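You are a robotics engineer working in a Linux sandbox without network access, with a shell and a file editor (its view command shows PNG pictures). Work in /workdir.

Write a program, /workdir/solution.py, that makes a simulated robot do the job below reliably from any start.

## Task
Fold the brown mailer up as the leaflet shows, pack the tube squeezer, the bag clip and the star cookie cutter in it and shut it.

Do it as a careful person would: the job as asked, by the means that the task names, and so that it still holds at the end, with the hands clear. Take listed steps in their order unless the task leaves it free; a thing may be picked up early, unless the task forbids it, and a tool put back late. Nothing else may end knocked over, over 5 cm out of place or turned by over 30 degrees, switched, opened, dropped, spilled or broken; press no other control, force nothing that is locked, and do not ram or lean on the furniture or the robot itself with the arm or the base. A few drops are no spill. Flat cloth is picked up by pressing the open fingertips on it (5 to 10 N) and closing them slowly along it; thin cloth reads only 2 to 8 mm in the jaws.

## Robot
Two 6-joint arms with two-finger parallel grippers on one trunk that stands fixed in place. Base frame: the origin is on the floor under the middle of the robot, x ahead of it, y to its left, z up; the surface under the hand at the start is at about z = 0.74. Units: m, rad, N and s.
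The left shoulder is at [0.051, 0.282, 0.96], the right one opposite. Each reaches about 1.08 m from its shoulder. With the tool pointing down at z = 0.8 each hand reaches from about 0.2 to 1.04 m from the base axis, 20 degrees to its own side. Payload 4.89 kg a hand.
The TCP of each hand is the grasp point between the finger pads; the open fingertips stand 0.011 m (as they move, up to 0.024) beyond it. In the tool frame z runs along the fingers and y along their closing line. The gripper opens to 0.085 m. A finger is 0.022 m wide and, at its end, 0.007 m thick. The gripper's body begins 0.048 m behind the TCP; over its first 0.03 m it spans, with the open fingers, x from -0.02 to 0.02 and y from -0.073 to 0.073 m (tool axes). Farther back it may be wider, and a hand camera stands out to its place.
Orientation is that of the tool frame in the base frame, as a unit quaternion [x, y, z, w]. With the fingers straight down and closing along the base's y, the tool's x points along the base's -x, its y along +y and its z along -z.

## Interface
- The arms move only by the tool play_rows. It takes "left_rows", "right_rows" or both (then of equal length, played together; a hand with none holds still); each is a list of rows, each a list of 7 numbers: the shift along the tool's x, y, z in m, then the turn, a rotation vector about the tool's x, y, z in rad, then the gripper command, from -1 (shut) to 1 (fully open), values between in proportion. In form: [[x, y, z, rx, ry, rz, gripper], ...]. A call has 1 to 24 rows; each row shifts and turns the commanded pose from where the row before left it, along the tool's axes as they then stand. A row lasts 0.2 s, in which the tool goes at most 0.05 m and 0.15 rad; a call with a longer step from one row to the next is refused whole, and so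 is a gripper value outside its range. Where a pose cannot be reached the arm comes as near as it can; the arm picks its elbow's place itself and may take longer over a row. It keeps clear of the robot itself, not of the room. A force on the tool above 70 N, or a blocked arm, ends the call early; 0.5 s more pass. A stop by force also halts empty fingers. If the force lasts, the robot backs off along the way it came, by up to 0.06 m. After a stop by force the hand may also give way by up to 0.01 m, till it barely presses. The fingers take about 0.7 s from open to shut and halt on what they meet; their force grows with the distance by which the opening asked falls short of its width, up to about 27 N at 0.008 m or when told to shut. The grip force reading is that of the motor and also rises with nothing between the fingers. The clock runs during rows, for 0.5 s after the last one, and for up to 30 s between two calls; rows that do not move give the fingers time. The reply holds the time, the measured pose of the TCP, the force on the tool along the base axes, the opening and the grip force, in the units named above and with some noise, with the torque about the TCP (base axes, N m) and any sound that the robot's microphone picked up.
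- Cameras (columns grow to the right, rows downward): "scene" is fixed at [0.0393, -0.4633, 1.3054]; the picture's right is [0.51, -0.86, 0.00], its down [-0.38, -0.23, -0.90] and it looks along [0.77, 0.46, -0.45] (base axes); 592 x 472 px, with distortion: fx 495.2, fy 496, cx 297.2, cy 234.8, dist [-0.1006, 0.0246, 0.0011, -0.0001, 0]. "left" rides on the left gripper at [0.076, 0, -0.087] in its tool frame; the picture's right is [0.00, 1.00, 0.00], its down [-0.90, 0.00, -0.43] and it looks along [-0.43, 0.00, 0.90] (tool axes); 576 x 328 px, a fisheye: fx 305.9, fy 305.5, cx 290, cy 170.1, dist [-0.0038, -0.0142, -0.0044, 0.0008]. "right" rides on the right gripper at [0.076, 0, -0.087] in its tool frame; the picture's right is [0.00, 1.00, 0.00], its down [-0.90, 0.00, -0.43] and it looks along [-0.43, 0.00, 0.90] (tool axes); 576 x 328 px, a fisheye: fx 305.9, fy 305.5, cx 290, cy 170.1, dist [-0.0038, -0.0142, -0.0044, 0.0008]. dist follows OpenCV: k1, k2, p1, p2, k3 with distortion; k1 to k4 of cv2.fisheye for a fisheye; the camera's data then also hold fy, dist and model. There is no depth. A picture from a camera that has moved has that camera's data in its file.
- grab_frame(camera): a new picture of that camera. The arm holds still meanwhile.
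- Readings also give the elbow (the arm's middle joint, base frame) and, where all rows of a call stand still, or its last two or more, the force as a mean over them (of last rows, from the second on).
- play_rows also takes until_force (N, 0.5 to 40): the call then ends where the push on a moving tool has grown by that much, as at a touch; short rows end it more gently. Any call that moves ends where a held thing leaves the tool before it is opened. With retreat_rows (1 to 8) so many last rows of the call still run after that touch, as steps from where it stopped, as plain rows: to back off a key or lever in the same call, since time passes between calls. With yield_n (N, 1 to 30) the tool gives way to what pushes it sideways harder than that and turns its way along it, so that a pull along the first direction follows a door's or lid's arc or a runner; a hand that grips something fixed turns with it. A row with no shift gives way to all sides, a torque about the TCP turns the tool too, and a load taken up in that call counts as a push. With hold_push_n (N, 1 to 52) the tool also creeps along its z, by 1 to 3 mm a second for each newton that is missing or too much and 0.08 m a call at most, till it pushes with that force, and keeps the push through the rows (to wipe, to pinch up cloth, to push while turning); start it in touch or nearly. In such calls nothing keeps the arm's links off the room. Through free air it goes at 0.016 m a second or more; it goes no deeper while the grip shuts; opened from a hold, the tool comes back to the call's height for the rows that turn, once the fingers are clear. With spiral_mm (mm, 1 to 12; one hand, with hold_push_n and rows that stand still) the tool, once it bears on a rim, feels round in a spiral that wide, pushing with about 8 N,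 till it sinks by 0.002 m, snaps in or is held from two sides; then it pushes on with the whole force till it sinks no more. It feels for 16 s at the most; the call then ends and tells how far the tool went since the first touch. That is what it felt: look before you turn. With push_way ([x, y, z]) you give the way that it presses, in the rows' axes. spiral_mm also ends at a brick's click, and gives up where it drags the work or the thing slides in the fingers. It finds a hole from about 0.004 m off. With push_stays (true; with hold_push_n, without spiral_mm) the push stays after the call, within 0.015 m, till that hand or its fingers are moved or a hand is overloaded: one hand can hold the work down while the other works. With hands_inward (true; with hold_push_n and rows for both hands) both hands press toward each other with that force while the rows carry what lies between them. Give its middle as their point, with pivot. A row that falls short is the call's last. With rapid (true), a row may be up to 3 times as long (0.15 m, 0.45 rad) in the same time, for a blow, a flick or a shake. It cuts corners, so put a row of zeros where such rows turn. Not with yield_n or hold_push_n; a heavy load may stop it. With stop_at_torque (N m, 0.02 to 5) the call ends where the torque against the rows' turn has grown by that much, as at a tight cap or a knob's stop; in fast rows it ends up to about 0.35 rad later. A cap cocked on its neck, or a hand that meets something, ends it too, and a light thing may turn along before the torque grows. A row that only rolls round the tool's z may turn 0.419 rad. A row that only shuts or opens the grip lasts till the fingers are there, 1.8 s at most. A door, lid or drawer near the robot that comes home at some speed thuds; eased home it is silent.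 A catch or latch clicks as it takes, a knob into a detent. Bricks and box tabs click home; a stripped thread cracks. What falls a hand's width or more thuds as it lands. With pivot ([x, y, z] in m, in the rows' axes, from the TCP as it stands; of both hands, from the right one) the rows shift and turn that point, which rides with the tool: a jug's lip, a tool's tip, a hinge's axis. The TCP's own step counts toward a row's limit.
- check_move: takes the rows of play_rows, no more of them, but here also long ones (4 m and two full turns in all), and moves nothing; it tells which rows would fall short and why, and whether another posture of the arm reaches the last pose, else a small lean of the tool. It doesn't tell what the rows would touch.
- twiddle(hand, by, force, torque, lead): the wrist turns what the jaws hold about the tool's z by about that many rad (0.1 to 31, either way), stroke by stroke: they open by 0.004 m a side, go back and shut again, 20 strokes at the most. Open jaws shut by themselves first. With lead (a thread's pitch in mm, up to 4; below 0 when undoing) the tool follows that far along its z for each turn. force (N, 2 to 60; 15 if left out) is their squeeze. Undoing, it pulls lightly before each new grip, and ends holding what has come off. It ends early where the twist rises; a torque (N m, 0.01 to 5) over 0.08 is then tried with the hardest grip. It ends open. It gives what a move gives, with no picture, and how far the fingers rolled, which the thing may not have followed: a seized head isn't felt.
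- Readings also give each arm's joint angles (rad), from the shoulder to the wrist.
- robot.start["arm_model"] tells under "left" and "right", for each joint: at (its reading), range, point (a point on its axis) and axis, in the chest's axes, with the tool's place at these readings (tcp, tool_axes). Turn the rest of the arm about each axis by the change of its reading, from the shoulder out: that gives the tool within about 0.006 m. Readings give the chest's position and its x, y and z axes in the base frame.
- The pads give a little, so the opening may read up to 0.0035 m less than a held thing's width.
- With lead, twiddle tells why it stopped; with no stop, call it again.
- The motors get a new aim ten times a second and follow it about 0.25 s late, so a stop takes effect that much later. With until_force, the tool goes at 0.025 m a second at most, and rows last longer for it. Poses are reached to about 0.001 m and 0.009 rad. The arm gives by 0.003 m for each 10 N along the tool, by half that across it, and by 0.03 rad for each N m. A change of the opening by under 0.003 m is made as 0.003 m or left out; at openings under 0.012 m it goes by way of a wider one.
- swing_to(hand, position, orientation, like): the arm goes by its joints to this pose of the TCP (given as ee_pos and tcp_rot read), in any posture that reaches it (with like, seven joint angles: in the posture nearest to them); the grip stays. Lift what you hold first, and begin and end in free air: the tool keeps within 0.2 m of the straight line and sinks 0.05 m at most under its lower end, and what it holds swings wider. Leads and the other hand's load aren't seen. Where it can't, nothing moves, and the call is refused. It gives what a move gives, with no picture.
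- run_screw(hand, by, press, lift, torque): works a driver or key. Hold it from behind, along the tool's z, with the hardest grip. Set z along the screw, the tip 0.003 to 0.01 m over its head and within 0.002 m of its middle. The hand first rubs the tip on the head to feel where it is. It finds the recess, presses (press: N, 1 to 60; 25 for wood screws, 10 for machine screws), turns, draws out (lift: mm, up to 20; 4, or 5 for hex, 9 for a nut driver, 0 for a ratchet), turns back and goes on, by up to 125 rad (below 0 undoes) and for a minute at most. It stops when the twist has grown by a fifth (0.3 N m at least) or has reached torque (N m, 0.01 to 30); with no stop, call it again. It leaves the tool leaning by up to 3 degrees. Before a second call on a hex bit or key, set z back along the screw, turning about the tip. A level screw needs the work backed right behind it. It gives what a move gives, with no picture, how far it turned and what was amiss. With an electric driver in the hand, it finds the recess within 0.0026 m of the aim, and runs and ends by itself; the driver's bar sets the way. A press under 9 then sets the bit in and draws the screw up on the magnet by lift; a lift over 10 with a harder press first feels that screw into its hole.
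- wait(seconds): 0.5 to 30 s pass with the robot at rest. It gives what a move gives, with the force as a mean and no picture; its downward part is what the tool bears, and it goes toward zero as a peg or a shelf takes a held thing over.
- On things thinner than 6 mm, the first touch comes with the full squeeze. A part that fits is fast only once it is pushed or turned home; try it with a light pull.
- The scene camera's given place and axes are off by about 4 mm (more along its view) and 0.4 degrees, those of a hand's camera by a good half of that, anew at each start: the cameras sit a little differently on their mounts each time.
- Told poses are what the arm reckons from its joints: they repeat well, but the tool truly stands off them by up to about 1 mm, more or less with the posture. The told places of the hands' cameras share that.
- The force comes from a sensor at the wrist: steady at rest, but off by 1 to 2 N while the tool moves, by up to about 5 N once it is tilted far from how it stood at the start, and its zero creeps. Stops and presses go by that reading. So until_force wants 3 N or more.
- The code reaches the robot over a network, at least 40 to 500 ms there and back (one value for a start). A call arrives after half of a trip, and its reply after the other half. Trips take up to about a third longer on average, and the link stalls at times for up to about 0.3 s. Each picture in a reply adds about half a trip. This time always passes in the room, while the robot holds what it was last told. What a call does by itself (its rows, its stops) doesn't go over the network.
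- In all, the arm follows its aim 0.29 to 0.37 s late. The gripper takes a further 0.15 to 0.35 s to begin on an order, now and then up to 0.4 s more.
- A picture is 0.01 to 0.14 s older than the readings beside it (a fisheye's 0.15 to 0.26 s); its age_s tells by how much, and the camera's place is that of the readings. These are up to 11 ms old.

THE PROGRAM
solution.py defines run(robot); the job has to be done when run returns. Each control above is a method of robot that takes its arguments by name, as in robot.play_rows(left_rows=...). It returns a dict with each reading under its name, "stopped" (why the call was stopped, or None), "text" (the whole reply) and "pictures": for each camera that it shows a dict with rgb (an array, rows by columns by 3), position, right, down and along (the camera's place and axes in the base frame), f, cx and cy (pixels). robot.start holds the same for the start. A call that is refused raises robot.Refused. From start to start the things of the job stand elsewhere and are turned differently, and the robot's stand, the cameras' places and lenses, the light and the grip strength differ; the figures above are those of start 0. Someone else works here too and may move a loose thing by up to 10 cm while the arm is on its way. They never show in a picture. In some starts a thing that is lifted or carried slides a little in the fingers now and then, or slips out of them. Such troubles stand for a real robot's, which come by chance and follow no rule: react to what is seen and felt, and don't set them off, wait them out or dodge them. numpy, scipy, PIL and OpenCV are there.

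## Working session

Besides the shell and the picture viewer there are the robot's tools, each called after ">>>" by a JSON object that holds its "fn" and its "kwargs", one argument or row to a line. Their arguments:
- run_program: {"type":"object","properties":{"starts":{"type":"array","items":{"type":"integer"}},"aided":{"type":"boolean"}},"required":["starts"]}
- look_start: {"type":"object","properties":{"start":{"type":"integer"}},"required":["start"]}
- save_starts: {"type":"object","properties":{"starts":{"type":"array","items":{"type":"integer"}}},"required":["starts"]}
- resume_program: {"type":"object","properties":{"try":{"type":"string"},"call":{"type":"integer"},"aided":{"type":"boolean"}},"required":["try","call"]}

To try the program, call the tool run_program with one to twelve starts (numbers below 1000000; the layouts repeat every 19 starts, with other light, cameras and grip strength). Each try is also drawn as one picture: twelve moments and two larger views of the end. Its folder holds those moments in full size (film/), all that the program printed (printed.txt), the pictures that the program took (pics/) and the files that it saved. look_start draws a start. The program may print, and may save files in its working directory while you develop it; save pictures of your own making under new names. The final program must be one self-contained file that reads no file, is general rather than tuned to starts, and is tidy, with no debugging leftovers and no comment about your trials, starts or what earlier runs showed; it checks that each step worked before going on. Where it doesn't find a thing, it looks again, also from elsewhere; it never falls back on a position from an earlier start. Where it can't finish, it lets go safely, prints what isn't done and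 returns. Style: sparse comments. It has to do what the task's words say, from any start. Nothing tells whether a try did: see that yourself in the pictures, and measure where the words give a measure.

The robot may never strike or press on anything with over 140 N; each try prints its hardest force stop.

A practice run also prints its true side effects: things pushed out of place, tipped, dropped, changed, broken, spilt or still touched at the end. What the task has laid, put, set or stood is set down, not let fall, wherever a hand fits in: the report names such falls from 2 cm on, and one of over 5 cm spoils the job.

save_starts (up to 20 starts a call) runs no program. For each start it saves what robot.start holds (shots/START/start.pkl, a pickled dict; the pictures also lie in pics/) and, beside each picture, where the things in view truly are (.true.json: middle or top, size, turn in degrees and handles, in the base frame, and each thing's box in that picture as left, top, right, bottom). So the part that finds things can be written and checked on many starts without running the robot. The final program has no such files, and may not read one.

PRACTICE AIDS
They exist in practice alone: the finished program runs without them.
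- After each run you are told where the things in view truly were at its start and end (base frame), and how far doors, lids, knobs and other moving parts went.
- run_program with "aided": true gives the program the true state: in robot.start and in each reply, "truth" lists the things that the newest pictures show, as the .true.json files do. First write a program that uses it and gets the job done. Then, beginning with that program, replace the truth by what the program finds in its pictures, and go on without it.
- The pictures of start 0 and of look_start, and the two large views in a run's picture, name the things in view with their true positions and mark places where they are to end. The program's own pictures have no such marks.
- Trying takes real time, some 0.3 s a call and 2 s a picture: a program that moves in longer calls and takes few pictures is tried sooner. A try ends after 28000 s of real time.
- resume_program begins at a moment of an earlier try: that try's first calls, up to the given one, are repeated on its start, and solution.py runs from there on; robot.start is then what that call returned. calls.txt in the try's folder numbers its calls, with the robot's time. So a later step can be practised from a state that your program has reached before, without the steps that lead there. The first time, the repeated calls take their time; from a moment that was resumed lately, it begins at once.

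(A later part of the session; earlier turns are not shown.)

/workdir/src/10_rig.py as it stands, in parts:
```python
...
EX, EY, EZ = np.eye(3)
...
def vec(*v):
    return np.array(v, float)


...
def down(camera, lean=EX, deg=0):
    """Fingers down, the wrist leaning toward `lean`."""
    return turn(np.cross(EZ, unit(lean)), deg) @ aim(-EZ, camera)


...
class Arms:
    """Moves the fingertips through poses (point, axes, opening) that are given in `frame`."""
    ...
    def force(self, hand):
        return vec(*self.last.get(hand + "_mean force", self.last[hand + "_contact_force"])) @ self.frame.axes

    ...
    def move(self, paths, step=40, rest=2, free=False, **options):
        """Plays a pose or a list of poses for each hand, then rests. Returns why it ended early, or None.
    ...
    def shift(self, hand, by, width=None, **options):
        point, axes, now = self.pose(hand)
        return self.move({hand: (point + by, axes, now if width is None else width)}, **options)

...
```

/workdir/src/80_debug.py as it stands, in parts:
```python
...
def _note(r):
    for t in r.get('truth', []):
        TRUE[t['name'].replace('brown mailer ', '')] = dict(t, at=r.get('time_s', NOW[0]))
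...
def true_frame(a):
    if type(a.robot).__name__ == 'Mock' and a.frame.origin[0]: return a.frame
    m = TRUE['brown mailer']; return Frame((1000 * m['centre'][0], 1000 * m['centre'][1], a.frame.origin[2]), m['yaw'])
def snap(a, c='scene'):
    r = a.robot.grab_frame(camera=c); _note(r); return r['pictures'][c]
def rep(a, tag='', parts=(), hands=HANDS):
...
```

```bash
cd /workdir && cat src/x4.py src/x5.py src/x2.py; cat mk.sh w/pr.sh
```

```text
def run(robot):
    a=Arms(robot); _note(robot.start); snap(a); a.frame=true_frame(a); edge=457
    raise_front(a); snap(a); a.frame=true_frame(a)
    a.move({'left':(vec(0,280,120),down(EY),76)})
    raise_back(a)
    set_back(a); snap(a,'right'); a.frame=true_frame(a)
    a.move({'left':(vec(-60,380,220),down(EY),0)})
    o=a.frame.origin; to=vec(edge+110,100,740)
    carry(a,'right',[Frame(to,a.frame.yaw+(-90-a.frame.yaw)*k/9) for k in range(10)])
    a.move({'right':(vec(90,0,200),down(EX),0)},free=True); snap(a); rep(a,'turned',['box','front wall','back wall','lid','right back ear','right front ear'])
    if type(robot).__name__!='Mock' and TRUE['back wall']['now']<60: return
    a.frame=true_frame(a)
    a.move({'right':(vec(200,80,120),down(EX,EX,30),0)})
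    hold(a,'left',vec(-30,0,CARD),down(-EX,-EX,15),36)
    turn_ear(a,'right',1); turn_ear(a,'right',-1); snap(a)
    a.shift('right',vec(0,0,80))
    rep(a,'ears',['box','front wall','back wall','lid','right front ear','right back ear'])
    a.frame=true_frame(a)
    stroke_ear(a,'right',-1); stroke_ear(a,'right',1)
    a.shift('right',vec(140,0,0))
    raise_side(a,'right'); a.frame=true_frame(a); roll_side(a,'right'); snap(a,'right'); snap(a)

def run(robot):
    a=Arms(robot); _note(robot.start); snap(a); a.frame=true_frame(a); h='right'; s='right'
    P = [s + ' outer wall', s + ' wall top', s + ' inner wall', 'front wall', 'back wall', 'box']
    a.width[h]=9.5
    R=down(-EY,-EY,30)
    a.move({h:[(vec(90,0,18),down(-EY),14),(vec(90,15,26),R,14)]},step=10); rep(a,'tilted',P,(h,))
    a.move({h:(vec(90,15,26),R,8)},rest=4); rep(a,'shut',P,(h,))
    for k in range(9):
        a.shift(h,-2.5*EZ,step=2); rep(a,'down',P,(h,))
        if a.force(h)[2]>26: break
    snap(a,'left'); snap(a,'right'); snap(a)
    a.shift(h,6*EZ,step=3); rep(a,'up',P,(h,))
    a.shift(h,0*EZ,30,rest=4); rep(a,'open',P,(h,))
    a.shift(h,-100*R[:,2]); rep(a,'off',P,(h,))

ITEMS={'tube squeezer':34,'bag clip':22,'star cookie cutter':48}
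ROOM=Frame((0,0,740),0)
CENTRE=vec(0,46,0)
SPOTS=[vec(x*s,y,0) for x,y in((193,0),(110,-80),(108,178),(45,242),(45,-85),(125,0),(110,80)) for s in(1,-1)]
def item_pose(name):
    t=TRUE[name]; return Frame((1000*t['centre'][0],1000*t['centre'][1],740),t['yaw'])
def near_roll(a,hand,axis):
    c=axis if (a.frame.axes@axis)[0]<0 else -axis
    return c
def pick(a,h,name):
    a.frame=item_pose(name); R=down(near_roll(a,h,EX)); w=ITEMS[name]
    a.move({h:[(vec(0,0,90),R,w+24),(vec(0,0,30),R,w+24)]},free=True)
    a.move({h:[(vec(0,0,4),R,w+24)]},step=12,rest=0)
    a.move({h:[(vec(0,0,4),R,w)]},rest=0); p=a.pose(h)
    a.move({h:(vec(0,0,4)-EZ*(finger_length(w-10)-finger_length(w)),R,w-10)},rest=4); rep(a,'grip '+name,(),(h,))
    a.shift(h,90*EZ,step=25); rep(a,'lifted',(),(h,))
def put(a,h,name,frame,gap=16):
    a.frame=frame; R=down(near_roll(a,h,EX)); w=ITEMS[name]; dz=finger_length(w-10)-finger_length(w)
    a.move({h:[(vec(0,0,94),R,w-10),(vec(0,0,20),R,w-10)]},free=True)
    a.move({h:(vec(0,0,4-dz),R,w-10)},step=6); rep(a,'set',(),(h,))
    a.move({h:(vec(0,0,4),R,w+gap)},rest=3)
    a.shift(h,90*EZ,step=25,free=True)
def drag(a,now,to,edge):
    a.frame=ROOM
    c0,c1=now.out(CENTRE),to.out(CENTRE); dy=np.clip(wrap(to.yaw-now.yaw)*1.1,-65,65)
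    way=[(c0,0),(c1,0)]+[(c1,dy*k/6) for k in range(1,7)]
    def track(s): return np.array([ROOM.into(c+turn(EZ,now.yaw+y)@(s-CENTRE)) for c,y in way])
    tracks=[t for t in map(track,SPOTS) if t[:,0].min()>edge+20 and t[:,0].max()<920]
    pair=max(((l,r) for l in tracks for r in tracks),key=lambda p:(p[0]-p[1])[:,1].min())
    print('pair',pair[0][0],pair[1][0],(pair[0]-pair[1])[:,1].min())
    P={h:[(p,turn(EZ,y-dy/2)@down(-EX),0) for p,(c,y) in zip(t,way)] for h,t in zip(HANDS,pair)}
    lift=lambda q,z:(q[0]+z*EZ,q[1],q[2])
    a.move({h:[lift(P[h][0],60),lift(P[h][0],10)] for h in HANDS},free=True)
    a.move({h:lift(P[h][0],-1.5) for h in HANDS},step=4); rep(a,'pressed')
    a.move({h:[lift(q,-1.5) for q in P[h][1:]] for h in HANDS},step=14); rep(a,'dragged')
    a.move({h:lift(P[h][-1],60) for h in HANDS},free=True)
def run(robot):
    a=Arms(robot); _note(robot.start); snap(a); edge=457
    for h,n,p in(('left','bag clip',(560,560)),('left','star cookie cutter',(660,560)),('right','tube squeezer',(560,-420))):
        pick(a,h,n); put(a,h,n,Frame((*p,740),0))
    to=Frame((edge+190,60,740),0)
    for i in range(4):
        a.frame=ROOM; snap(a); now=true_frame(a); print('now',now.origin,now.yaw)
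        if abs(now.yaw)<6 and np.linalg.norm(now.origin-to.origin)<25: break
        drag(a,now,to,edge)
    snap(a)
#!/bin/bash
cd /workdir; cat "$@" > solution.py; python3 -m py_compile solution.py && echo built
#!/bin/bash
d=$(ls -d /workdir/runs/* | tail -1); echo $d; date; head -${1:-200} $d/printed.txt | cut -c1-220
```

```bash
cd /workdir && cat runs/029_start4/printed.txt | cut -c1-200; cat runs/029_start4/calls.txt | tail -22 | cut -c1-150; ls runs/029_start4/pics | tail; cat runs/028_start4/printed.txt | cut -c1-200 | tail -45
```

```text
tilted t=423 r:[89.6 14.  22.5] F[ 0.5 -0.6  0.2] w15.2 row=90.3 rwt=51.1 riw=121.2 fw=85.6 bw=81.0 box[2.1 3. ]2
shut t=426 r:[89.8 13.6 22.4] F[ 2.4 -0.6  0. ] w10.1 row=90.4 rwt=58.9 riw=119.9 fw=85.6 bw=81.0 box[0.1 5. ]1
down t=427 r:[89.8 13.9 22.3] F[ 3.3 -2.7  3.8] w10.1 row=90.4 rwt=59.6 riw=119.5 fw=85.6 bw=81.0 box[0.1 5. ]1
down t=429 r:[89.8 14.2 20.4] F[ 3.4 -1.   5.5] w9.7 row=90.4 rwt=60.4 riw=119.1 fw=85.6 bw=81.0 box[0.1 5. ]1
down t=430 r:[90.1 14.4 18.5] F[ 5.4 -0.4  5.4] w9.7 row=90.4 rwt=60.5 riw=119.0 fw=85.6 bw=81.0 box[0.1 5. ]1
down t=432 r:[89.9 14.3 15.5] F[ 5.1 -0.4  5.5] w9.7 row=90.4 rwt=60.6 riw=119.0 fw=85.6 bw=81.0 box[0.1 5. ]1
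down t=434 r:[89.8 14.4 12.9] F[ 4.5 -0.3  5.8] w9.7 row=90.4 rwt=60.7 riw=118.9 fw=85.6 bw=81.0 box[0.1 5. ]1
down t=435 r:[89.7 14.5 11.4] F[ 4.5 -0.2  8.4] w9.7 row=90.4 rwt=61.0 riw=118.6 fw=85.6 bw=81.0 box[0.1 5. ]1
down t=437 r:[89.7 14.4 11.1] F[ 2.7 -1.8 12.3] w9.7 row=90.3 rwt=61.6 riw=118.1 fw=85.6 bw=81.0 box[0.1 5. ]1
down t=439 r:[89.6 14.3 10.1] F[ 3.3 -2.4 16.7] w9.7 row=90.0 rwt=69.5 riw=110.6 fw=85.6 bw=81.0 box[0.1 5. ]1
down t=440 r:[89.6 14.3  9.8] F[ 3.8 -2.7 21.1] w9.7 row=90.0 rwt=71.6 riw=108.5 fw=85.6 bw=81.2 box[0.1 5. ]1
up t=443 r:[89.5 14.3  9.7] F[ 2.2 -1.3  9.2] w9.7 row=90.0 rwt=72.5 riw=107.6 fw=85.6 bw=81.4 box[0.1 5. ]1
open t=446 r:[89.  13.8 10.5] F[ 0.6 -1.1  8.2] w30.4 row=90.2 rwt=72.1 riw=107.0 fw=85.6 bw=81.5 box[0.1 5. ]1
off t=448 r:[ 89.8 -35.1  92.3] F[ 0.4 -0.6 -0.6] w30.4 row=51.8 rwt=39.7 riw=74.7 fw=85.5 bw=81.0 box[3.  1.9]-1
177 416.0 s grab_frame
178 417.9 s play_rows
179 418.1 s grab_frame
180 420.0 s play_rows
181 420.2 s grab_frame
182 422.6 s play_rows
183 425.5 s play_rows
184 427.2 s play_rows
185 428.8 s play_rows
186 430.4 s play_rows
187 432.1 s play_rows
188 433.7 s play_rows
189 435.3 s play_rows
190 437.0 s play_rows
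191 438.6 s play_rows
192 440.2 s play_rows
193 440.4 s grab_frame
194 440.7 s grab_frame
195 440.9 s grab_frame
196 442.7 s play_rows
197 446.1 s play_rows
198 447.9 s play_rows
224_scene.json
224_scene.png
236_left.json
236_left.png
237_right.json
237_right.png
238_scene.json
238_scene.png
table -0.9 t=355 r:[239.7   0.3  -0.1] F[ 0.1 -0.5  2.4] w60.5 row=0.0 rwt=0.3 riw=0.2 fw=85.6 bw=81.1 rfe=92.1 rbe=87.0?
in -2.7 11.5 found 0.8 t=362 r:[234.8  -0.2  -0. ] F[11.  -0.8  3.6] w60.5 row=0.0 rwt=0.3 riw=0.2 fw=85.6 bw=81.1 rfe=92.1 rbe=87.0?
to 50 t=367 r:[212.3   0.4  47.8] F[ 5.9 -0.6  4.2] w60.5 row=-0.0 rwt=12.6 riw=39.0 fw=85.6 bw=81.0 rfe=92.1 rbe=87.0?
ajar t=372 r:[240.7  -0.3   4.7] F[-0.7 -0.3  0.3] w60.1 row=0.2 rwt=0.8 riw=19.0 fw=85.6 bw=81.0 rfe=92.1 rbe=87.0?
again t=374 r:[231.    0.    4.8] F[ 4.4 -1.6  1.5] w60.1 row=-0.0 rwt=0.7 riw=19.8 fw=85.6 bw=81.0 rfe=92.1 rbe=87.0?
to 30 t=378 r:[205.7   0.2  46.8] F[ 1.7 -0.4 -0.1] w60.1 row=11.6 rwt=7.2 riw=30.1 fw=85.6 bw=81.0 rfe=92.1 rbe=87.0?
to 51 t=381 r:[172.9  -0.1  75.7] F[ 3.3 -0.9  0.9] w60.1 row=25.2 rwt=13.3 riw=43.0 fw=85.6 bw=81.0 rfe=92.1 rbe=87.0
over (91, 15, 20, 30) t=385 r:[80.6 -0.2 89.7] F[ 1.5 -0.8  1.7] w60.1 row=72.3 rwt=12.5 riw=66.0 fw=85.6 bw=81.0 rfe=92.1 rbe=87.0
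over (91, 57, 0, 30) t=387 r:[68.6 -0.4 70.5] F[ 0.5 -0.6  2.5] w60.5 row=76.8 rwt=12.0 riw=91.7 fw=85.6 bw=81.0 rfe=92.1 rbe=87.0
press t=388 r:[68.4 -0.2 65.2] F[0.3 0.4 2.8] w60.1 row=76.9 rwt=12.0 riw=102.6 fw=85.6 bw=81.0 rfe=92.1 rbe=87.0
press t=390 r:[67.8 -0.4 63.5] F[-0.  -0.7  7.8] w60.8 row=77.7 rwt=11.6 riw=105.6 fw=85.6 bw=81.1 rfe=92.1 rbe=88.1
press t=392 r:[67.6  0.  62.8] F[-1.2 -2.3 16.3] w62.0 row=78.3 rwt=10.1 riw=107.7 fw=85.6 bw=81.4 rfe=92.1 rbe=88.1
held t=396 r:[66.2 -0.1 61.5] F[-2.6 -1.8 15.2] w61.6 row=79.5 rwt=9.8 riw=110.2 fw=85.6 bw=82.3 rfe=92.1 rbe=87.2
  NOTE 398 ['stopped in row 4 (right hand): the held thing left the tool; the commanded pose is now the measured one']
off t=403 r:[197.   -0.8  92.3] F[ 1.2 -1.1  0.7] w60.1 row=43.5 rwt=1.5 riw=64.0 fw=85.6 bw=80.7 rfe=92.1 rbe=87.0?
before t=407 r:[153.4   0.7  71.7] F[ 1.2 -0.4  1. ] w51.1 row=43.9 rwt=1.5 riw=64.3 fw=85.6 bw=80.7 rfe=92.1 rbe=87.0
roll (90, 90) t=412 r:[76.2  0.6 52.8] F[ 3.3 -0.2  2.8] w48.8 row=86.7 rwt=4.5 riw=93.4 fw=85.6 bw=80.7 rfe=92.1 rbe=88.7
roll (90, 120) t=414 r:[75.5  0.6 39.1] F[ 1.3 -0.7  1.6] w42.1 row=88.1 rwt=8.3 riw=115.4 fw=85.6 bw=80.7 rfe=92.1 rbe=89.0
roll (90, 150) t=416 r:[79.4  0.8 26.9] F[-1.1 -1.4  2.2] w31.2 row=90.4 rwt=10.8 riw=135.7 fw=85.6 bw=80.9 rfe=91.7 rbe=89.9
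roll (90, 180) t=418 r:[89.7  1.1 19.6] F[ 0.2 -1.2  8.9] w10.9 row=90.4 rwt=55.7 riw=121.7 fw=85.6 bw=81.0 rfe=90.0 rbe=90.0
squeezed t=420 r:[90.9  1.5 15.9] F[ 1.5 -1.1  9.1] w9.4 row=90.4 rwt=59.8 riw=119.8 fw=85.7 bw=81.0 rfe=89.9 rbe=89.9
opened t=423 r:[90.1 -0.  16.7] F[-1.4 -0.3  0. ] w30.4 row=89.8 rwt=47.3 riw=118.0 fw=85.6 bw=81.0 rfe=89.5 rbe=89.4
off t=425 r:[ 90.8   0.4 116.9] F[-0.1 -0.7  0.2] w30.4 row=51.4 rwt=30.2 riw=75.1 fw=85.6 bw=80.7 rfe=89.5 rbe=87.1
```

View /workdir/start0/pics/000_scene.png

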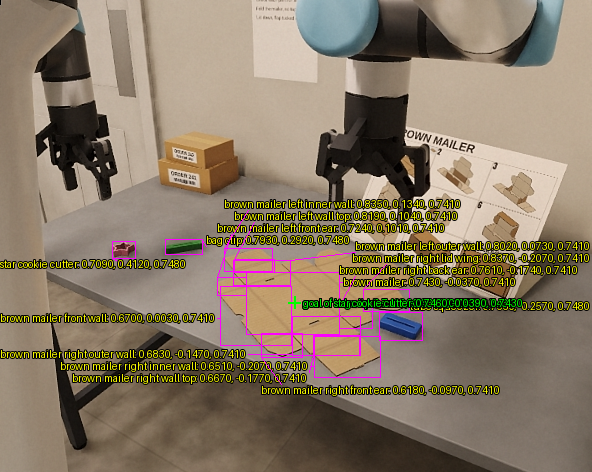

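```bash
cd /workdir && cat > src/x5.py <<'EOF'

def run(robot):
    a=Arms(robot); _note(robot.start); snap(a); a.frame=true_frame(a); h='right'; s='right'
    P = [s + ' outer wall', s + ' wall top', s + ' inner wall', 'front wall', 'back wall', 'box']
    a.width[h]=9.5
    R=down(-EY,-EY,36)
    a.move({h:[(vec(90,0,18),down(-EY),16),(vec(90,20,26),R,16)]},step=10); rep(a,'tilted',P,(h,))
    a.move({h:(vec(90,20,26),R,8)},rest=4); rep(a,'shut',P,(h,))
    a.shift(h,-8*EZ,step=3); rep(a,'down',P,(h,))
    for k in range(12):
        a.shift(h,-2*EZ,step=2); rep(a,'down',P,(h,))
        if a.force(h)[2]>42 or 'click' in a.heard: break
    snap(a,'left'); snap(a,'right'); snap(a)
    a.shift(h,10*EZ,step=3); rep(a,'up',P,(h,))
    a.shift(h,0*EZ,30,rest=4); rep(a,'open',P,(h,))
    a.shift(h,-100*R[:,2]); rep(a,'off',P,(h,))
EOF
./mk.sh src/10_rig.py src/40_fold.py src/50_side.py src/80_debug.py src/x5.py
```

```text
built
```

>>> {"fn": "resume_program", "kwargs": {
  "try": "028_start4",
  "call": 180,
  "aided": true
}}

```text
start 4: the program ran to its end; ended at 446 s after 17 calls; force stops 0; side effects: post mailer is still touched; picture: runs/030_start4/film.png
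truly, at the start (base frame, m): brown mailer middle [0.616, -0.037, 0.741], turned -101.0 degrees; tube squeezer middle [0.724, -0.266, 0.748], turned 28.0 degrees; brown mailer inside top [0.62, -0.038, 0.743], turned -101.0 degrees; bag clip middle [0.76, 0.167, 0.748], turned 44.0 degrees; star cookie cutter middle [0.602, 0.307, 0.748], turned 109.0 degrees; brown mailer right inner wall middle [0.58, -0.228, 0.741], turned to -0.0 degrees (shut 90.0, open 0.0); brown mailer right wall top middle [0.586, -0.194, 0.741], turned to -0.0 degrees (shut 90.0, open 0.0); brown mailer right front ear middle [0.515, -0.133, 0.741], turned to -0.0 degrees (shut 90.0, open 0.0); brown mailer right outer wall middle [0.593, -0.16, 0.741], turned to -0.0 degrees (shut 90.0, open 0.0); brown mailer left inner wall middle [0.653, 0.153, 0.741], turned to -0.0 degrees (shut 90.0, open 0.0); brown mailer right back ear middle [0.675, -0.163, 0.741], turned to 0.0 degrees (shut 90.0, open 0.0); brown mailer left wall top middle [0.647, 0.119, 0.741], turned to -0.0 degrees (shut 90.0, open 0.0); brown mailer left front ear middle [0.558, 0.088, 0.741], turned to -0.0 degrees (shut 90.0, open 0.0); brown mailer left outer wall middle [0.64, 0.085, 0.741], turned to -0.0 degrees (shut 90.0, open 0.0); brown mailer front wall middle [0.535, -0.022, 0.741], turned to 0.0 degrees (shut 90.0, open 0.0); brown mailer left back ear middle [0.718, 0.058, 0.741], turned to 0.0 degrees (shut 90.0, open 0.0)
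truly, at the end (base frame, m): brown mailer middle [0.573, 0.1, 0.741], turned -88.0 degrees; tube squeezer middle [0.56, -0.42, 0.748], turned 0.0 degrees; star cookie cutter middle [0.661, 0.559, 0.748], turned 179.0 degrees; brown mailer front wall middle [0.52, 0.098, 0.773], turned to 88.5 degrees (shut 90.0, open 0.0); brown mailer back wall middle [0.625, 0.101, 0.773], turned to 88.3 degrees (shut 90.0, open 0.0); brown mailer right wall top middle [0.575, 0.01, 0.805], turned to 83.9 degrees (shut 90.0, open 0.0); brown mailer left front ear middle [0.514, 0.21, 0.771], turned to -9.6 degrees (shut 90.0, open 0.0); brown mailer left outer wall middle [0.569, 0.225, 0.742], turned to 0.0 degrees (shut 90.0, open 0.0); brown mailer right inner wall middle [0.575, 0.013, 0.775], turned to 95.4 degrees (shut 90.0, open 0.0); brown mailer left back ear middle [0.627, 0.213, 0.771], turned to -13.0 degrees (shut 90.0, open 0.0); brown mailer right outer wall middle [0.575, 0.006, 0.773], turned to 89.6 degrees (shut 90.0, open 0.0); brown mailer right back ear middle [0.605, 0.011, 0.772], turned to 89.4 degrees (shut 90.0, open 0.0); brown mailer lid middle [0.662, 0.102, 0.84], turned to -43.6 degrees (shut 90.0, open 0.0); brown mailer left wall top middle [0.568, 0.26, 0.742], turned to -0.0 degrees (shut 90.0, open 0.0); brown mailer left lid wing middle [0.659, 0.207, 0.84], turned to 0.0 degrees (shut 90.0, open 0.0); brown mailer right lid wing middle [0.664, -0.003, 0.84], turned to 0.1 degrees (shut 90.0, open 0.0)
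truly, parts that move: brown mailer right inner wall turns from 90 (shut) to 0 (open) degrees: -0 at the start, -0 to 121.2 on the way, 95.4 at the end; brown mailer right wall top turns from 90 (shut) to 0 (open) degrees: -0 at the start, -0 to 84.5 on the way, 83.9 at the end; brown mailer right front ear turns from 90 (shut) to 0 (open) degrees: -0 at the start, -0 to 90 on the way, 89.4 at the end; brown mailer right outer wall turns from 90 (shut) to 0 (open) degrees: -0 at the start, -0 to 90.4 on the way, 89.6 at the end; brown mailer left inner wall turns from 90 (shut) to 0 (open) degrees: -0 at the start, -0 to -0 on the way, -0 at the end; brown mailer right back ear turns from 90 (shut) to 0 (open) degrees: 0 at the start, 0 to 89.7 on the way, 89.4 at the end; brown mailer left wall top turns from 90 (shut) to 0 (open) degrees: -0 at the start, -0 to -0 on the way, -0 at the end; brown mailer left front ear turns from 90 (shut) to 0 (open) degrees: -0 at the start, -9.6 to -0 on the way, -9.6 at the end
tilted t=423 r:[89.4 18.7 22.8] F[0.  0.2 1.4] w16.8 row=90.3 rwt=49.1 riw=121.2 fw=85.6 bw=81.0 box[3.1 2.9]2
shut t=426 r:[89.8 19.3 22. ] F[ 2.1 -0.1  0.1] w10.1 row=90.4 rwt=59.7 riw=119.5 fw=85.6 bw=81.1 box[0.1 5. ]1
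down t=428 r:[89.5 19.6 17.4] F[ 2.1 -0.4  8. ] w9.7 row=90.4 rwt=60.6 riw=119.0 fw=85.6 bw=81.1 box[0.1 4. ]1
down t=429 r:[89.7 19.6 16.7] F[ 2.2 -1.5  9.3] w9.7 row=90.4 rwt=60.9 riw=118.7 fw=85.6 bw=81.1 box[0.1 4. ]1
down t=431 r:[89.6 19.6 16.4] F[ 2.6 -1.9 12.4] w9.7 row=90.4 rwt=61.2 riw=118.4 fw=85.6 bw=81.1 box[0.1 4. ]1
down t=432 r:[89.5 19.3 15.4] F[ 3.  -2.1 15.7] w9.7 row=90.0 rwt=67.8 riw=112.1 fw=85.6 bw=81.1 box[0.1 4. ]1
down t=434 r:[89.4 19.4 15. ] F[ 5.4 -1.1 19.3] w9.7 row=90.1 rwt=70.0 riw=110.0 fw=85.6 bw=81.1 box[0.1 4. ]1
down t=435 r:[89.5 19.3 14.5] F[ 2.   0.6 23.1] w10.1 row=90.0 rwt=71.7 riw=108.5 fw=85.6 bw=81.2 box[0.1 4. ]1
down t=437 r:[89.4 19.1 13.9] F[ 3.5 -2.  25.8] w10.1 row=90.0 rwt=75.4 riw=104.9 fw=85.6 bw=81.4 box[0.1 4. ]1
  NOTE 438 ['heard: click']
down t=438 r:[89.3 19.1 13.5] F[ 4.1 -2.1 29.9] w10.1 row=89.9 rwt=80.0 riw=100.3 fw=85.6 bw=81.9 box[0.1 4. ]1
up t=441 r:[89.3 19.1 13.2] F[ 1.3 -0.2  7.6] w10.1 row=89.6 rwt=84.5 riw=95.9 fw=88.5 bw=87.9 box[0.1 4. ]1
open t=444 r:[88.4 18.9 14. ] F[0.2 0.2 9. ] w30.0 row=90.2 rwt=84.4 riw=95.9 fw=88.5 bw=88.2 box[0.1 4. ]1
off t=446 r:[ 89.6 -39.9  91.2] F[ 0.8 -0.5 -0.3] w30.4 row=89.6 rwt=83.9 riw=95.4 fw=88.5 bw=88.3 box[0.1 4. ]1
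```

```bash
cd /workdir && ls runs/030_start4/pics | tail -8; ls runs/030_start4/film; tail -8 runs/030_start4/calls.txt; cat w/cam.py w/mock.py
```

```text
225_scene.json
225_scene.png
236_left.json
236_left.png
237_right.json
237_right.png
238_scene.json
238_scene.png
00_418s.png
01_418s.png
02_420s.png
03_420s.png
04_420s.png
05_420s.png
06_439s.png
07_439s.png
08_439s.png
09_439s.png
10_446s.png
11_446s.png
190 436.6 s play_rows
191 438.0 s play_rows
192 438.2 s grab_frame
193 438.5 s grab_frame
194 438.8 s grab_frame
195 440.9 s play_rows
196 443.9 s play_rows
197 445.8 s play_rows
import numpy as np, cv2, json, pickle
def project(pic,P):
    P=np.asarray(P,float); d=P-np.asarray(pic['position'])
    x=d@np.asarray(pic['right']); y=d@np.asarray(pic['down']); z=d@np.asarray(pic['along'])
    k=pic.get('dist',[0]*5)
    if pic.get('model')=='fisheye':
        r=np.hypot(x,y)+1e-12; t=np.arctan2(r,z); t2=t*t
        s=t*(1+t2*(k[0]+t2*(k[1]+t2*(k[2]+t2*k[3]))))/r; a,b=x*s,y*s
    else:
        x,y=x/z,y/z; r2=x*x+y*y; s=1+r2*(k[0]+r2*(k[1]+r2*k[4]))
        a=x*s+2*k[2]*x*y+k[3]*(r2+2*x*x); b=y*s+k[2]*(r2+2*y*y)+2*k[3]*x*y
    return np.stack([pic['cx']+pic['f']*a,pic['cy']+pic.get('fy',pic['f'])*b],-1)
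def load(base):
    p=json.load(open(base+'.json')); p['rgb']=cv2.imread(base+'.png')[:,:,::-1].copy(); return p
def ortho(pic,c,yaw,xr,yr,res,z=0.743):
    X,Y=np.meshgrid(np.arange(xr[0],xr[1],res),np.arange(yr[1],yr[0],-res))
    cs,sn=np.cos(yaw),np.sin(yaw)
    P=np.stack([c[0]+cs*X-sn*Y,c[1]+sn*X+cs*Y,X*0+z],-1)
    uv=project(pic,P).astype(np.float32)
    return cv2.remap(pic['rgb'],uv[...,0],uv[...,1],cv2.INTER_CUBIC)
"""kinematic stand-in: python3 w/mock.py START [x y yaw]"""
import sys,pickle,json,runpy,numpy as np
from scipy.spatial.transform import Rotation as Rot
class Mock:
    class Refused(Exception): pass
    def __init__(s,n,box=None):
        s.start=pickle.load(open(f'/workdir/shots/{n}/start.pkl','rb')); T={}
        for c in ('scene','left','right'):
            for t in json.load(open(f'/workdir/shots/{n}/pics/000_{c}.true.json'))['things']: T[t['name']]=t
        if box: T['brown mailer'].update(centre=[box[0],box[1],.741],yaw=box[2])
        s.T=T; s.start['truth']=list(T.values()); s.M=s.start['arm_model']; s.t=0; s.calls=0
        s.q={h:np.array(s.M[h]['at']) for h in('left','right')}; s.w={h:.085 for h in s.q}
        s.p={h:(np.array(s.start[h+'_ee_pos']),Rot.from_quat(s.start[h+'_tcp_rot']).as_matrix()) for h in s.q}
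        s.said=set()
    def fk(s,h,q):
        m=s.M[h]; R=np.eye(3); t=np.array([0,0,.96]); J=[]; pts=[]
        for i in(0,1,3,4,5,6):
            a=R@np.array(m['axis'][i]); p=R@np.array(m['point'][i])+t; J.append((a,p)); pts.append(p)
            Q=Rot.from_rotvec(a/np.linalg.norm(a)*(q[i]-m['at'][i])).as_matrix(); R=Q@R; t=Q@(t-p)+p
        P=R@np.array(m['tcp'])+t
        return P,R@np.array(m['tool_axes']).T,np.array([[*np.cross(a,P-p),*a] for a,p in J]).T,pts
    def ik(s,h):
        q=s.q[h].copy(); P,R=s.p[h]; lim=np.array(s.M[h]['range'])
        for _ in range(20):
            p,r,J,pts=s.fk(h,q); e=np.r_[P-p,Rot.from_matrix(R@r.T).as_rotvec()]
            if np.abs(e).max()<2e-4: break
            q[[0,1,3,4,5,6]]+=np.clip(np.linalg.solve(J.T@J+1e-5*np.eye(6),J.T@e),-.2,.2); q=np.clip(q,lim[:,0],lim[:,1])
        s.q[h]=q
        if np.abs(e).max()>2e-3: s.warn(f'{h} falls short {np.round(e,3)} q={np.round(q,2)}',h+'short')
        if abs(np.sin(q[5]))<.25: s.warn(f'{h} wrist near singular q={np.round(q,2)}',h+'sing')
        return pts,p,r
    def warn(s,t,k):
        if (k,s.calls) not in s.said: s.said.add((k,s.calls)); print(f'  !! call {s.calls} t={s.t:.0f}: {t}')
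    def spheres(s,h,pts,p,r):
        o=[(p+r[:,2]*.015+r[:,1]*k*s.w[h]/2,.012) for k in(-1,1)]+[(p-r[:,2]*.06+r[:,1]*k*.045,.022) for k in(-1,0,1)]
        o+=[(p-r[:,2]*d,.042) for d in(.1,.13,.16)]+[(p+r@[.076,0,-.1],.025)]
        o+=[(pts[5]-r[:,2]*d,.05) for d in(.0,.05,.1,.12)]+[(pts[4],.055),(pts[3],.06)]
        o+=[(pts[3]+(pts[2]-pts[3])*k,.05) for k in np.linspace(0,1,6)]
        return np.array([c for c,_ in o]),np.array([k for _,k in o])
    def reply(s):
        r=dict(stopped=None,text='',time_s=s.t,pictures={},truth=list(s.T.values()))
        for h in s.q:
            r[h+'_ee_pos']=list(s.p[h][0]); r[h+'_tcp_rot']=list(Rot.from_matrix(s.p[h][1]).as_quat())
            r[h+'_contact_force']=[0,0,0]; r[h+'_torque']=[0,0,0]; r[h+'_gripper_width']=s.w[h]; r[h+'_finger_force']=0; r[h+'_joint angles']=list(s.q[h])
        return r
    def play_rows(s,left_rows=None,right_rows=None,**k):
        R={h:r for h,r in(('left',left_rows),('right',right_rows)) if r}; n={len(r) for r in R.values()}; s.calls+=1
        assert len(n)==1 and 1<=min(n)<=24,n
        for i in range(min(n)):
            for h,rows in R.items():
                r=np.array(rows[i]); assert np.linalg.norm(r[:3])<=.05 and np.linalg.norm(r[3:6])<=.15 and abs(r[6])<=1,r
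                p,Q=s.p[h]; s.p[h]=(p+Q@r[:3],Q@Rot.from_rotvec(r[3:6]).as_matrix()); s.w[h]=(r[6]+1)*.0425
            (c,k1),(d,k2)=[s.spheres(h,*s.ik(h)) for h in s.q]
            g=np.linalg.norm(c[:,None]-d[None],axis=-1)-k1[:,None]-k2[None]
            if g.min()<.015: s.warn(f'arms {g.min():.3f} {np.unravel_index(g.argmin(),g.shape)}','arms')
            for cc,kk,h in((c,k1,'left'),(d,k2,'right')):
                z=(cc[:,2]-kk)[2:]
                if z.min()<.745: s.warn(f'{h} low {z.min():.3f} part {z.argmin()+2}','low')
            s.t+=.2
        s.t+=.8
        return s.reply()
    def wait(s,seconds): s.t+=seconds; s.calls+=1; return s.reply()
    def grab_frame(s,camera): s.calls+=1; return dict(stopped=None,text='',pictures={camera:s.start['pictures'][camera]},truth=list(s.T.values()))
if __name__=='__main__':
    m=Mock(int(sys.argv[1]),[float(x) for x in sys.argv[2:5]] or None)
    runpy.run_path('/workdir/solution.py')['run'](m); print('mock done t=%.0f calls=%d'%(m.t,m.calls))
```

View /workdir/runs/030_start4/film.png

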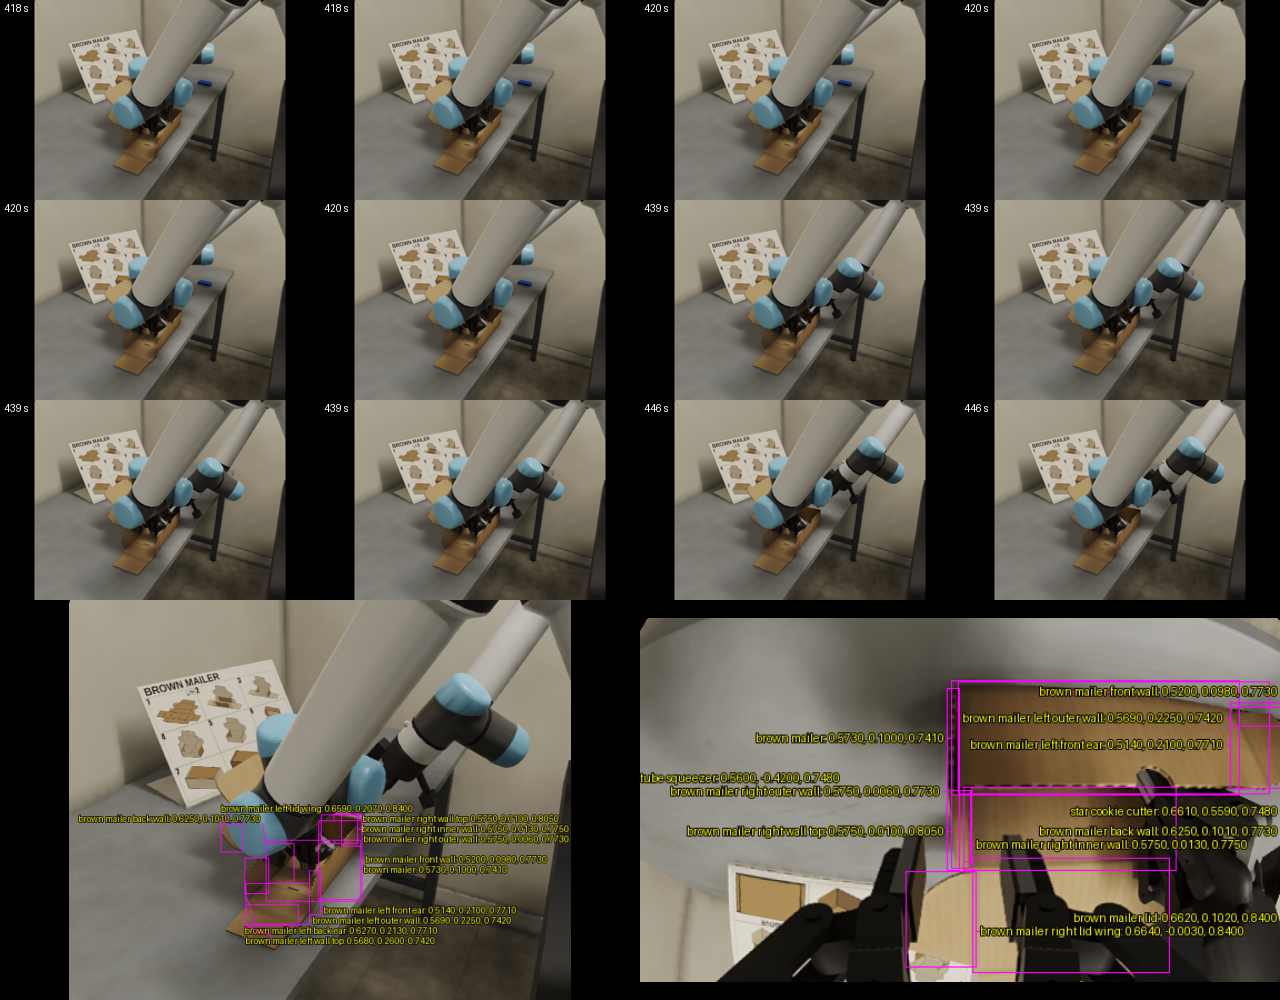

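```bash
cd /workdir && ls runs/027_start4; grep -n "" runs/027_start4/printed.txt | cut -c1-190 | sed -n 1,90p
```

```text
calls.txt
film
film.png
pics
printed.txt
solution.py
1:hold [-1.7 -1.4 37.7] t=104 l:[ 0.7 27.6  5.5] F[-1.6 -1.1 37.8] w0.0
2:table -1.6 t=113 r:[  -0.2 -130.6   -0.3] F[-1.7 -1.4  2.9] w85.0 fw=0.0 rfe=-0.0 box[0. 0.]0
3:in -2.7 10.9 found 0.5 t=118 r:[   0.4 -125.5   -0.4] F[ -0.8 -11.1   4.2] w85.0 fw=-0.0 rfe=0.0 box[0. 0.]0
4:to 36 t=123 r:[   0.4 -115.8   33.1] F[  0.  -11.9   1.9] w85.0 fw=32.0 rfe=0.0 box[0. 0.]0
5:ajar t=128 r:[   0.3 -132.3    4.9] F[-0.3 -0.1 -0.1] w85.0 fw=13.7 rfe=0.0 box[0. 0.]0
6:again t=130 r:[  -0.2 -123.4    4.7] F[-0.2 -1.6 -0. ] w85.0 fw=13.7 rfe=0.0 box[0. 0.]0
7:to 30 t=134 r:[  -0.1 -111.    15.9] F[-0.6 -4.7 -1.1] w85.0 fw=28.6 rfe=0.0 box[0. 0.]0
8:to 54 t=136 r:[  0.  -93.6  34.5] F[ 0.3 -5.3 -0.6] w85.0 fw=52.6 rfe=0.0 box[0. 0.]0
9:to 150 t=141 r:[  0.6 -21.8  29.4] F[ -2.9 -10.5   9.3] w85.4 fw=143.7 rfe=-18.7 box[0. 0.]0
10:held t=149 l:[ 0.6 28.4  5.6] F[-1.4  1.2 37.3] w0.0 r:[  0.7 -21.2  28.4] F[-1.5 -7.6  6.9] w85.4 fw=144.8 rfe=-23.1 box[-0.1  1. ]0
11:to 64 t=152 r:[  0.1 -84.6  39.8] F[-0.5 -1.1  0.8] w85.0 fw=85.5 rfe=-9.8 box[-0.1  1. ]0
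12:end t=155 l:[-3.2 27.6 87.8] F[-0.3 -0.2 -0.1] w0.0 r:[   0.2 -114.3  129.4] F[-0.4 -0.9  0.7] w85.0 fw=85.4 rfe=-9.8 box[-1.1  0.9]0 lfe=-9.8
13:hold [-1.2 -0.  29.9] t=169 r:[  0.1 -24.1   2.7] F[-1.3  0.2 29.6] w0.0
14:table -0.9 t=174 l:[  0.9 288.   -0.3] F[ 0.9 -0.4  3.5] w76.8 bw=0.0 l=-0.0 tf=0.0 box[0. 0.]0
15:in -4.1 11.7 found -0.7 t=182 l:[  1.2 281.3  -0.1] F[-0.  10.7  3.5] w76.8 bw=0.0 l=-0.0 tf=-0.0 box[ 0.1 -1. ]0
16:to 30 t=187 l:[  0.9 261.4  76. ] F[ 0.1 10.5  3.3] w76.8 bw=1.2 l=23.4 tf=11.2 box[ 0.1 -1. ]0
17:ajar t=193 l:[  0.  287.7   4.3] F[-0.4 -0.6  0.2] w76.4 bw=-0.0 l=7.3 tf=1.0 box[ 0.1 -1. ]0
18:again t=195 l:[  0.9 279.1   4.2] F[0.7 3.4 0.9] w76.4 bw=-0.0 l=7.4 tf=1.0 box[ 0.1 -1. ]0
19:to 30 t=200 l:[  1.  239.6  89.1] F[-0.4  2.6 -0.4] w76.4 bw=12.4 l=22.4 tf=3.9 box[ 0.1 -1. ]0
20:to 48 t=202 l:[  0.5 193.1 135.9] F[-1.   2.6 -0.8] w76.4 bw=25.8 l=29.1 tf=4.9 box[ 0.1 -1. ]0
21:to 80 t=205 l:[  0.7  95.1 185.2] F[ 0.1  2.  -0.2] w76.4 bw=58.9 l=29.0 tf=4.5 box[ 0.1 -1. ]0
22:held t=210 l:[  0.7  94.8 184.8] F[0.1 2.4 0.3] w76.4 r:[  0.2 -24.9   2.6] F[-1.2 -2.4 30.2] w0.0 bw=59.0 l=29.0 tf=4.5 box[ 0.1 -1. ]0
23:to 40 t=213 l:[  0.6 216.5 117.1] F[ 0.3  0.7 -0.6] w76.4 bw=29.7 l=13.5 tf=1.5 box[ 0.1 -1. ]0
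24:off t=214 l:[  0.5 275.4 117.1] F[-0.5  1.  -0.2] w76.4 r:[  0.2 -24.9   2.6] F[-1.2 -1.8 30.1] w0.0 bw=28.6 l=13.1 tf=1.4 box[ 0.1 -1. ]0
25:astride t=222 l:[-105.5  138.4   73.9] F[ 0.3  0.8 -1.1] w85.0 r:[  0.2 -24.8   2.6] F[-1.3 -2.  30.2] w0.0 bw=28.6 l=13.1 tf=1.4 lbe=0.1 box[ 0.1 -1. ]0
26:pinched t=225 l:[-105.1  139.4   73.8] F[ 1.7  3.3 -1.6] w2.7 r:[  0.2 -24.8   2.6] F[-1.2 -2.2 30.3] w0.0 bw=36.1 l=6.7 tf=1.4 lbe=0.1 box[ 0.1 -1. ]0
27:bend t=228 l:[-105.3  118.5   93.2] F[-0.2  6.4 -1.1] w3.1 r:[  0.2 -24.8   2.6] F[-1.  -2.2 30.2] w0.0 bw=55.9 l=-6.2 tf=1.4 lbe=0.1 box[ 0.1 -1. ]0
28:bend t=230 l:[-105.5   72.   106.5] F[-3.4  5.9  5.8] w2.7 r:[  0.2 -24.9   2.6] F[-0.5 -2.2 29.9] w0.0 bw=96.5 l=-40.5 tf=1.4 lbe=0.1 box[ 0.1 -1. ]0
29:bend t=232 l:[-105.4   35.5   96.2] F[-3.7  2.2  6.1] w2.7 r:[  0.2 -24.9   2.6] F[-0.6 -2.1 29.9] w0.0 bw=128.4 l=-66.2 tf=1.4 lbe=0.1 box[ 0.1 -1. ]0
30:bend t=234 l:[-105.4   15.8   85.1] F[-5.   3.9 14.6] w2.7 r:[  0.4 -24.9   2.6] F[-0.2 -2.1 29.6] w0.0 bw=146.0 l=-76.0 tf=1.3 lbe=-24.9 box[ 0.1 -1. ]0
31:held t=242 l:[-105.3   15.3   83.7] F[-4.1  1.7 10.4] w2.7 r:[  0.5 -24.9   2.6] F[-0.2 -2.1 29.7] w0.0 bw=146.9 l=-77.1 tf=1.3 lbe=-27.9 box[ 0.1 -1. ]0
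32:back t=246 l:[-105.1   91.1   98.5] F[-1.4  0.7  0.3] w2.7 r:[  0.4 -24.9   2.6] F[-0.5 -2.2 30. ] w0.0 bw=87.7 l=-45.9 tf=1.3 lbe=-13.2 box[ 0.1 -1. ]0
33:off t=249 l:[-128.6  155.7  156.1] F[-0.9  0.7 -1. ] w49.5 r:[  0.4 -24.9   2.6] F[-0.4 -2.3 30.1] w0.0 bw=80.7 l=-45.6 tf=1.3 lbe=-13.2 box[ 0.1 -1. ]0
34:end t=251 l:[-127.8  155.8  155.9] F[ 0.5  0.4 -1.4] w49.5 r:[ -3.  -25.7 117.5] F[-1.1 -0.5  0.4] w0.0 bw=80.2 l=-45.4 tf=1.3 lbe=-13.2 box[-0.9 -2.1]0 box[-0.9 -2.1]0 fw=85.3 lbe=-13.2 
35:pinched t=264 r:[  0.6 -53.   32.3] F[-0.5 -0.3  0.2] w2.7 fw=89.8 box[ 0.1 -2. ]0
36:carried t=270 r:[-133.8   16.    32.1] F[ 0.8 -0.5  2.3] w3.1 fw=89.6 box[-82.6  20.3]-86
37:turned t=282 l:[-358.1   48.   220.2] F[ 0.3 -0.2  0.4] w0.0 r:[ 90.1   0.3 200.7] F[-0.4 -0.5 -0. ] w0.0 box[-1.  0.]0 fw=85.5 bw=77.7 l=-44.5 rbe=-13.2 rfe=-9.7
38:hold [-0.5 -2.7 33.1] t=293 l:[-29.1   0.3   4.6] F[-0.3 -3.1 33.1] w0.0
39:behind t=295 r:[126.8  86.3  21.8] F[ 0.7 -0.   0.5] w0.0 rbe=-12.3 bw=77.7 box[0. 0.]0
40:ear 40 t=298 r:[128.   39.3  23.5] F[2.3 3.3 1.5] w0.0 rbe=37.1 bw=94.3 box[0. 0.]0
41:ear 90 t=300 r:[103.6  14.7  22.4] F[ 1.7  0.6 -0.4] w0.0 rbe=87.7 bw=91.2 box[0. 0.]0
42:ear 130 t=303 r:[78.9 14.4 21.6] F[ 1.4 -0.7  0.7] w0.0 rbe=123.0 bw=86.3 box[0. 0.]0
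43:ear 160 t=305 r:[61.5 27.  21.1] F[ 1.1 -0.6  0. ] w0.0 rbe=148.8 bw=78.5 box[0. 0.]0
44:held t=311 r:[61.6 27.  21.2] F[ 0.9 -0.7  0.2] w0.0 rbe=148.6 bw=78.2 box[0. 0.]0
45:off t=314 r:[173.1  43.2  21.5] F[ 0.5 -0.6  0.2] w0.0 rbe=87.1 bw=77.7 box[0. 0.]0
46:behind t=316 r:[125.9 -88.1  22.5] F[ 1.  -0.5  0.5] w0.0 rfe=-9.7 fw=85.4 box[0. 0.]0
47:ear 40 t=319 r:[126.9 -40.8  22.4] F[ 0.9 -4.5  0.7] w0.0 rfe=29.5 fw=95.2 box[0. 0.]0
48:ear 90 t=321 r:[102.6 -16.5  21.8] F[ 1.6 -0.7 -0.4] w0.0 rfe=89.2 fw=91.9 box[0. 2.]1
49:ear 130 t=323 r:[ 78.4 -15.1  22.2] F[ 1.4 -0.1  0.7] w0.0 rfe=129.7 fw=86.8 box[0. 2.]1
50:ear 160 t=325 r:[ 60.3 -28.4  22. ] F[1.  0.1 0.3] w0.0 rfe=157.5 fw=74.3 box[0. 2.]1
51:held t=331 r:[ 60.4 -28.3  22.1] F[1.  0.1 0. ] w0.0 rfe=157.2 fw=74.1 box[0. 2.]1
52:off t=334 r:[171.9 -43.4  21.9] F[ 0.7 -0.8  0.6] w0.0 rfe=92.1 fw=73.9 box[0. 2.]1
53:ears t=336 l:[-29.7   1.3   4.6] F[-1.  -0.1 32.8] w0.0 r:[172.7 -43.2 102.1] F[ 0.8 -1.   0.5] w0.0 box[0. 2.]1 fw=73.9 bw=77.7 l=-43.9 rfe=92.1 rbe=87.0
54:stroked t=341 r:[ 90.5 -23.5  59. ] F[-0.6 -1.1  3.2] w0.0 fw=92.9 bw=77.7 box[0. 0.]0
55:off t=342 r:[ 90.8 -24.2  88.1] F[ 0.3 -0.7 -0.1] w0.0 fw=85.7 bw=77.7 box[0. 0.]0
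56:stroked t=346 r:[90.5 25.  59.3] F[0.1 0.8 3.8] w0.0 fw=85.6 bw=92.7 box[0. 0.]0
57:off t=348 r:[90.9 23.8 88.1] F[ 0.4 -0.6  0.3] w0.0 fw=85.6 bw=81.1 box[0. 0.]0
58:table -1.6 t=356 r:[240.    0.1  -0. ] F[ 0.7 -2.3  5.1] w60.5 row=0.0 rwt=0.3 riw=0.2 fw=85.6 bw=81.1 rfe=92.1 rbe=87.0?
59:in -2.1 10.9 found 0.7 t=361 r:[234.7  -0.1  -0.5] F[10.6 -1.3  5.8] w60.5 row=0.0 rwt=0.3 riw=0.2 fw=85.6 bw=81.1 rfe=92.1 rbe=87.0?
60:to 50 t=366 r:[212.5   0.1  47.3] F[ 5.6 -0.9  4. ] w60.5 row=-0.0 rwt=13.2 riw=38.2 fw=85.6 bw=81.0 rfe=92.1 rbe=87.0?
61:ajar t=372 r:[241.8  -0.5   5.5] F[-0.4  0.   0.1] w60.1 row=0.2 rwt=0.8 riw=18.6 fw=85.6 bw=81.0 rfe=92.1 rbe=87.0?
62:again t=374 r:[230.9  -0.    5.2] F[ 6.5 -0.3  2.3] w60.1 row=-0.0 rwt=0.8 riw=19.3 fw=85.6 bw=81.0 rfe=92.1 rbe=87.0?
63:to 30 t=378 r:[206.   0.  47.] F[ 1.8 -0.7  0.3] w60.1 row=12.0 rwt=7.2 riw=29.4 fw=85.6 bw=81.0 rfe=92.1 rbe=87.0?
64:to 51 t=381 r:[173.7  -0.4  76. ] F[ 2.9 -0.1  1.1] w60.1 row=25.2 rwt=13.4 riw=42.4 fw=85.6 bw=81.0 rfe=92.1 rbe=87.0
65:to 90 t=384 r:[105.1  -0.3 101.4] F[ 1.6 -0.6  2. ] w60.5 row=65.2 rwt=12.3 riw=44.8 fw=85.6 bw=81.0 rfe=92.1 rbe=87.0
66:to 130 t=386 r:[76.1 -0.1 98.2] F[ 1.  -0.8  1.2] w60.5 row=87.5 rwt=9.0 riw=38.3 fw=85.6 bw=81.0 rfe=92.1 rbe=88.9
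67:to 180 t=388 r:[58.3  0.1 66.1] F[ 0.9 -0.4  4.7] w60.5 row=90.5 rwt=38.1 riw=71.3 fw=85.6 bw=80.9 rfe=92.3 rbe=91.0
68:pressed t=392 r:[82.6  0.  66.3] F[-0.1 -0.7  6.8] w60.5 row=69.0 rwt=37.5 riw=77.4 fw=85.6 bw=80.9 rfe=92.1 rbe=86.5
69:held t=396 r:[82.6  0.  66.3] F[ 0.  -0.9  7.4] w60.5 row=69.0 rwt=37.5 riw=77.4 fw=85.6 bw=81.0 rfe=92.1 rbe=86.4
70:off t=402 r:[190.8  -0.2 114. ] F[ 1.4 -0.8  0.6] w60.1 row=47.7? rwt=19.3 riw=44.0 fw=85.6 bw=80.9 rfe=92.1 rbe=87.1
71:before t=406 r:[163.7  -0.6  73.6] F[ 1.6 -0.7  1.5] w57.3 row=47.7 rwt=19.3 riw=43.9 fw=85.6 bw=80.9 rfe=92.1 rbe=87.1
72:roll (90, 90) t=410 r:[75.7 -0.5 55.7] F[ 1.6 -0.8  2.5] w50.3 row=87.7 rwt=27.5 riw=63.2 fw=85.6 bw=80.8 rfe=92.1 rbe=88.9
73:roll (90, 120) t=413 r:[74.5 -0.7 42. ] F[1.3 0.1 2.5] w43.7 row=89.6 rwt=36.4 riw=82.1 fw=85.6 bw=80.8 rfe=92.1 rbe=89.4
74:roll (90, 150) t=415 r:[79.2 -0.8 29. ] F[ 0.9 -1.2  2.3] w31.6 row=88.3 rwt=35.9 riw=111.0 fw=85.6 bw=80.8 rfe=91.1 rbe=89.1
75:roll (90, 180) t=418 r:[89.8 -0.2 19.7] F[-2.5 -0.7  2.4] w9.4 row=90.4 rwt=57.7 riw=121.7 fw=85.6 bw=80.9 rfe=89.9 rbe=89.9
76:squeezed t=421 r:[89.8 -0.3 19.5] F[-1.6  1.5  2.1] w9.4 row=90.4 rwt=59.4 riw=120.2 fw=85.7 bw=80.9 rfe=89.9 rbe=89.9
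77:pushed t=422 r:[89.8 -0.4 19.5] F[-0.1 -0.8 11.2] w9.4 row=90.4 rwt=59.8 riw=119.8 fw=85.7 bw=80.9 rfe=89.9 rbe=89.9
78:opened t=427 r:[89.8 -0.4 18.6] F[-1.3 -0.2  0.6] w30.4 row=89.6 rwt=52.2 riw=113.9 fw=85.6 bw=80.9 rfe=89.6 rbe=89.4
79:off t=429 r:[ 89.8  -0.3 119.1] F[-0.1 -1.   0.5] w30.0 row=51.7 rwt=33.0 riw=68.9 fw=85.6 bw=80.8 rfe=89.4 rbe=87.1
```

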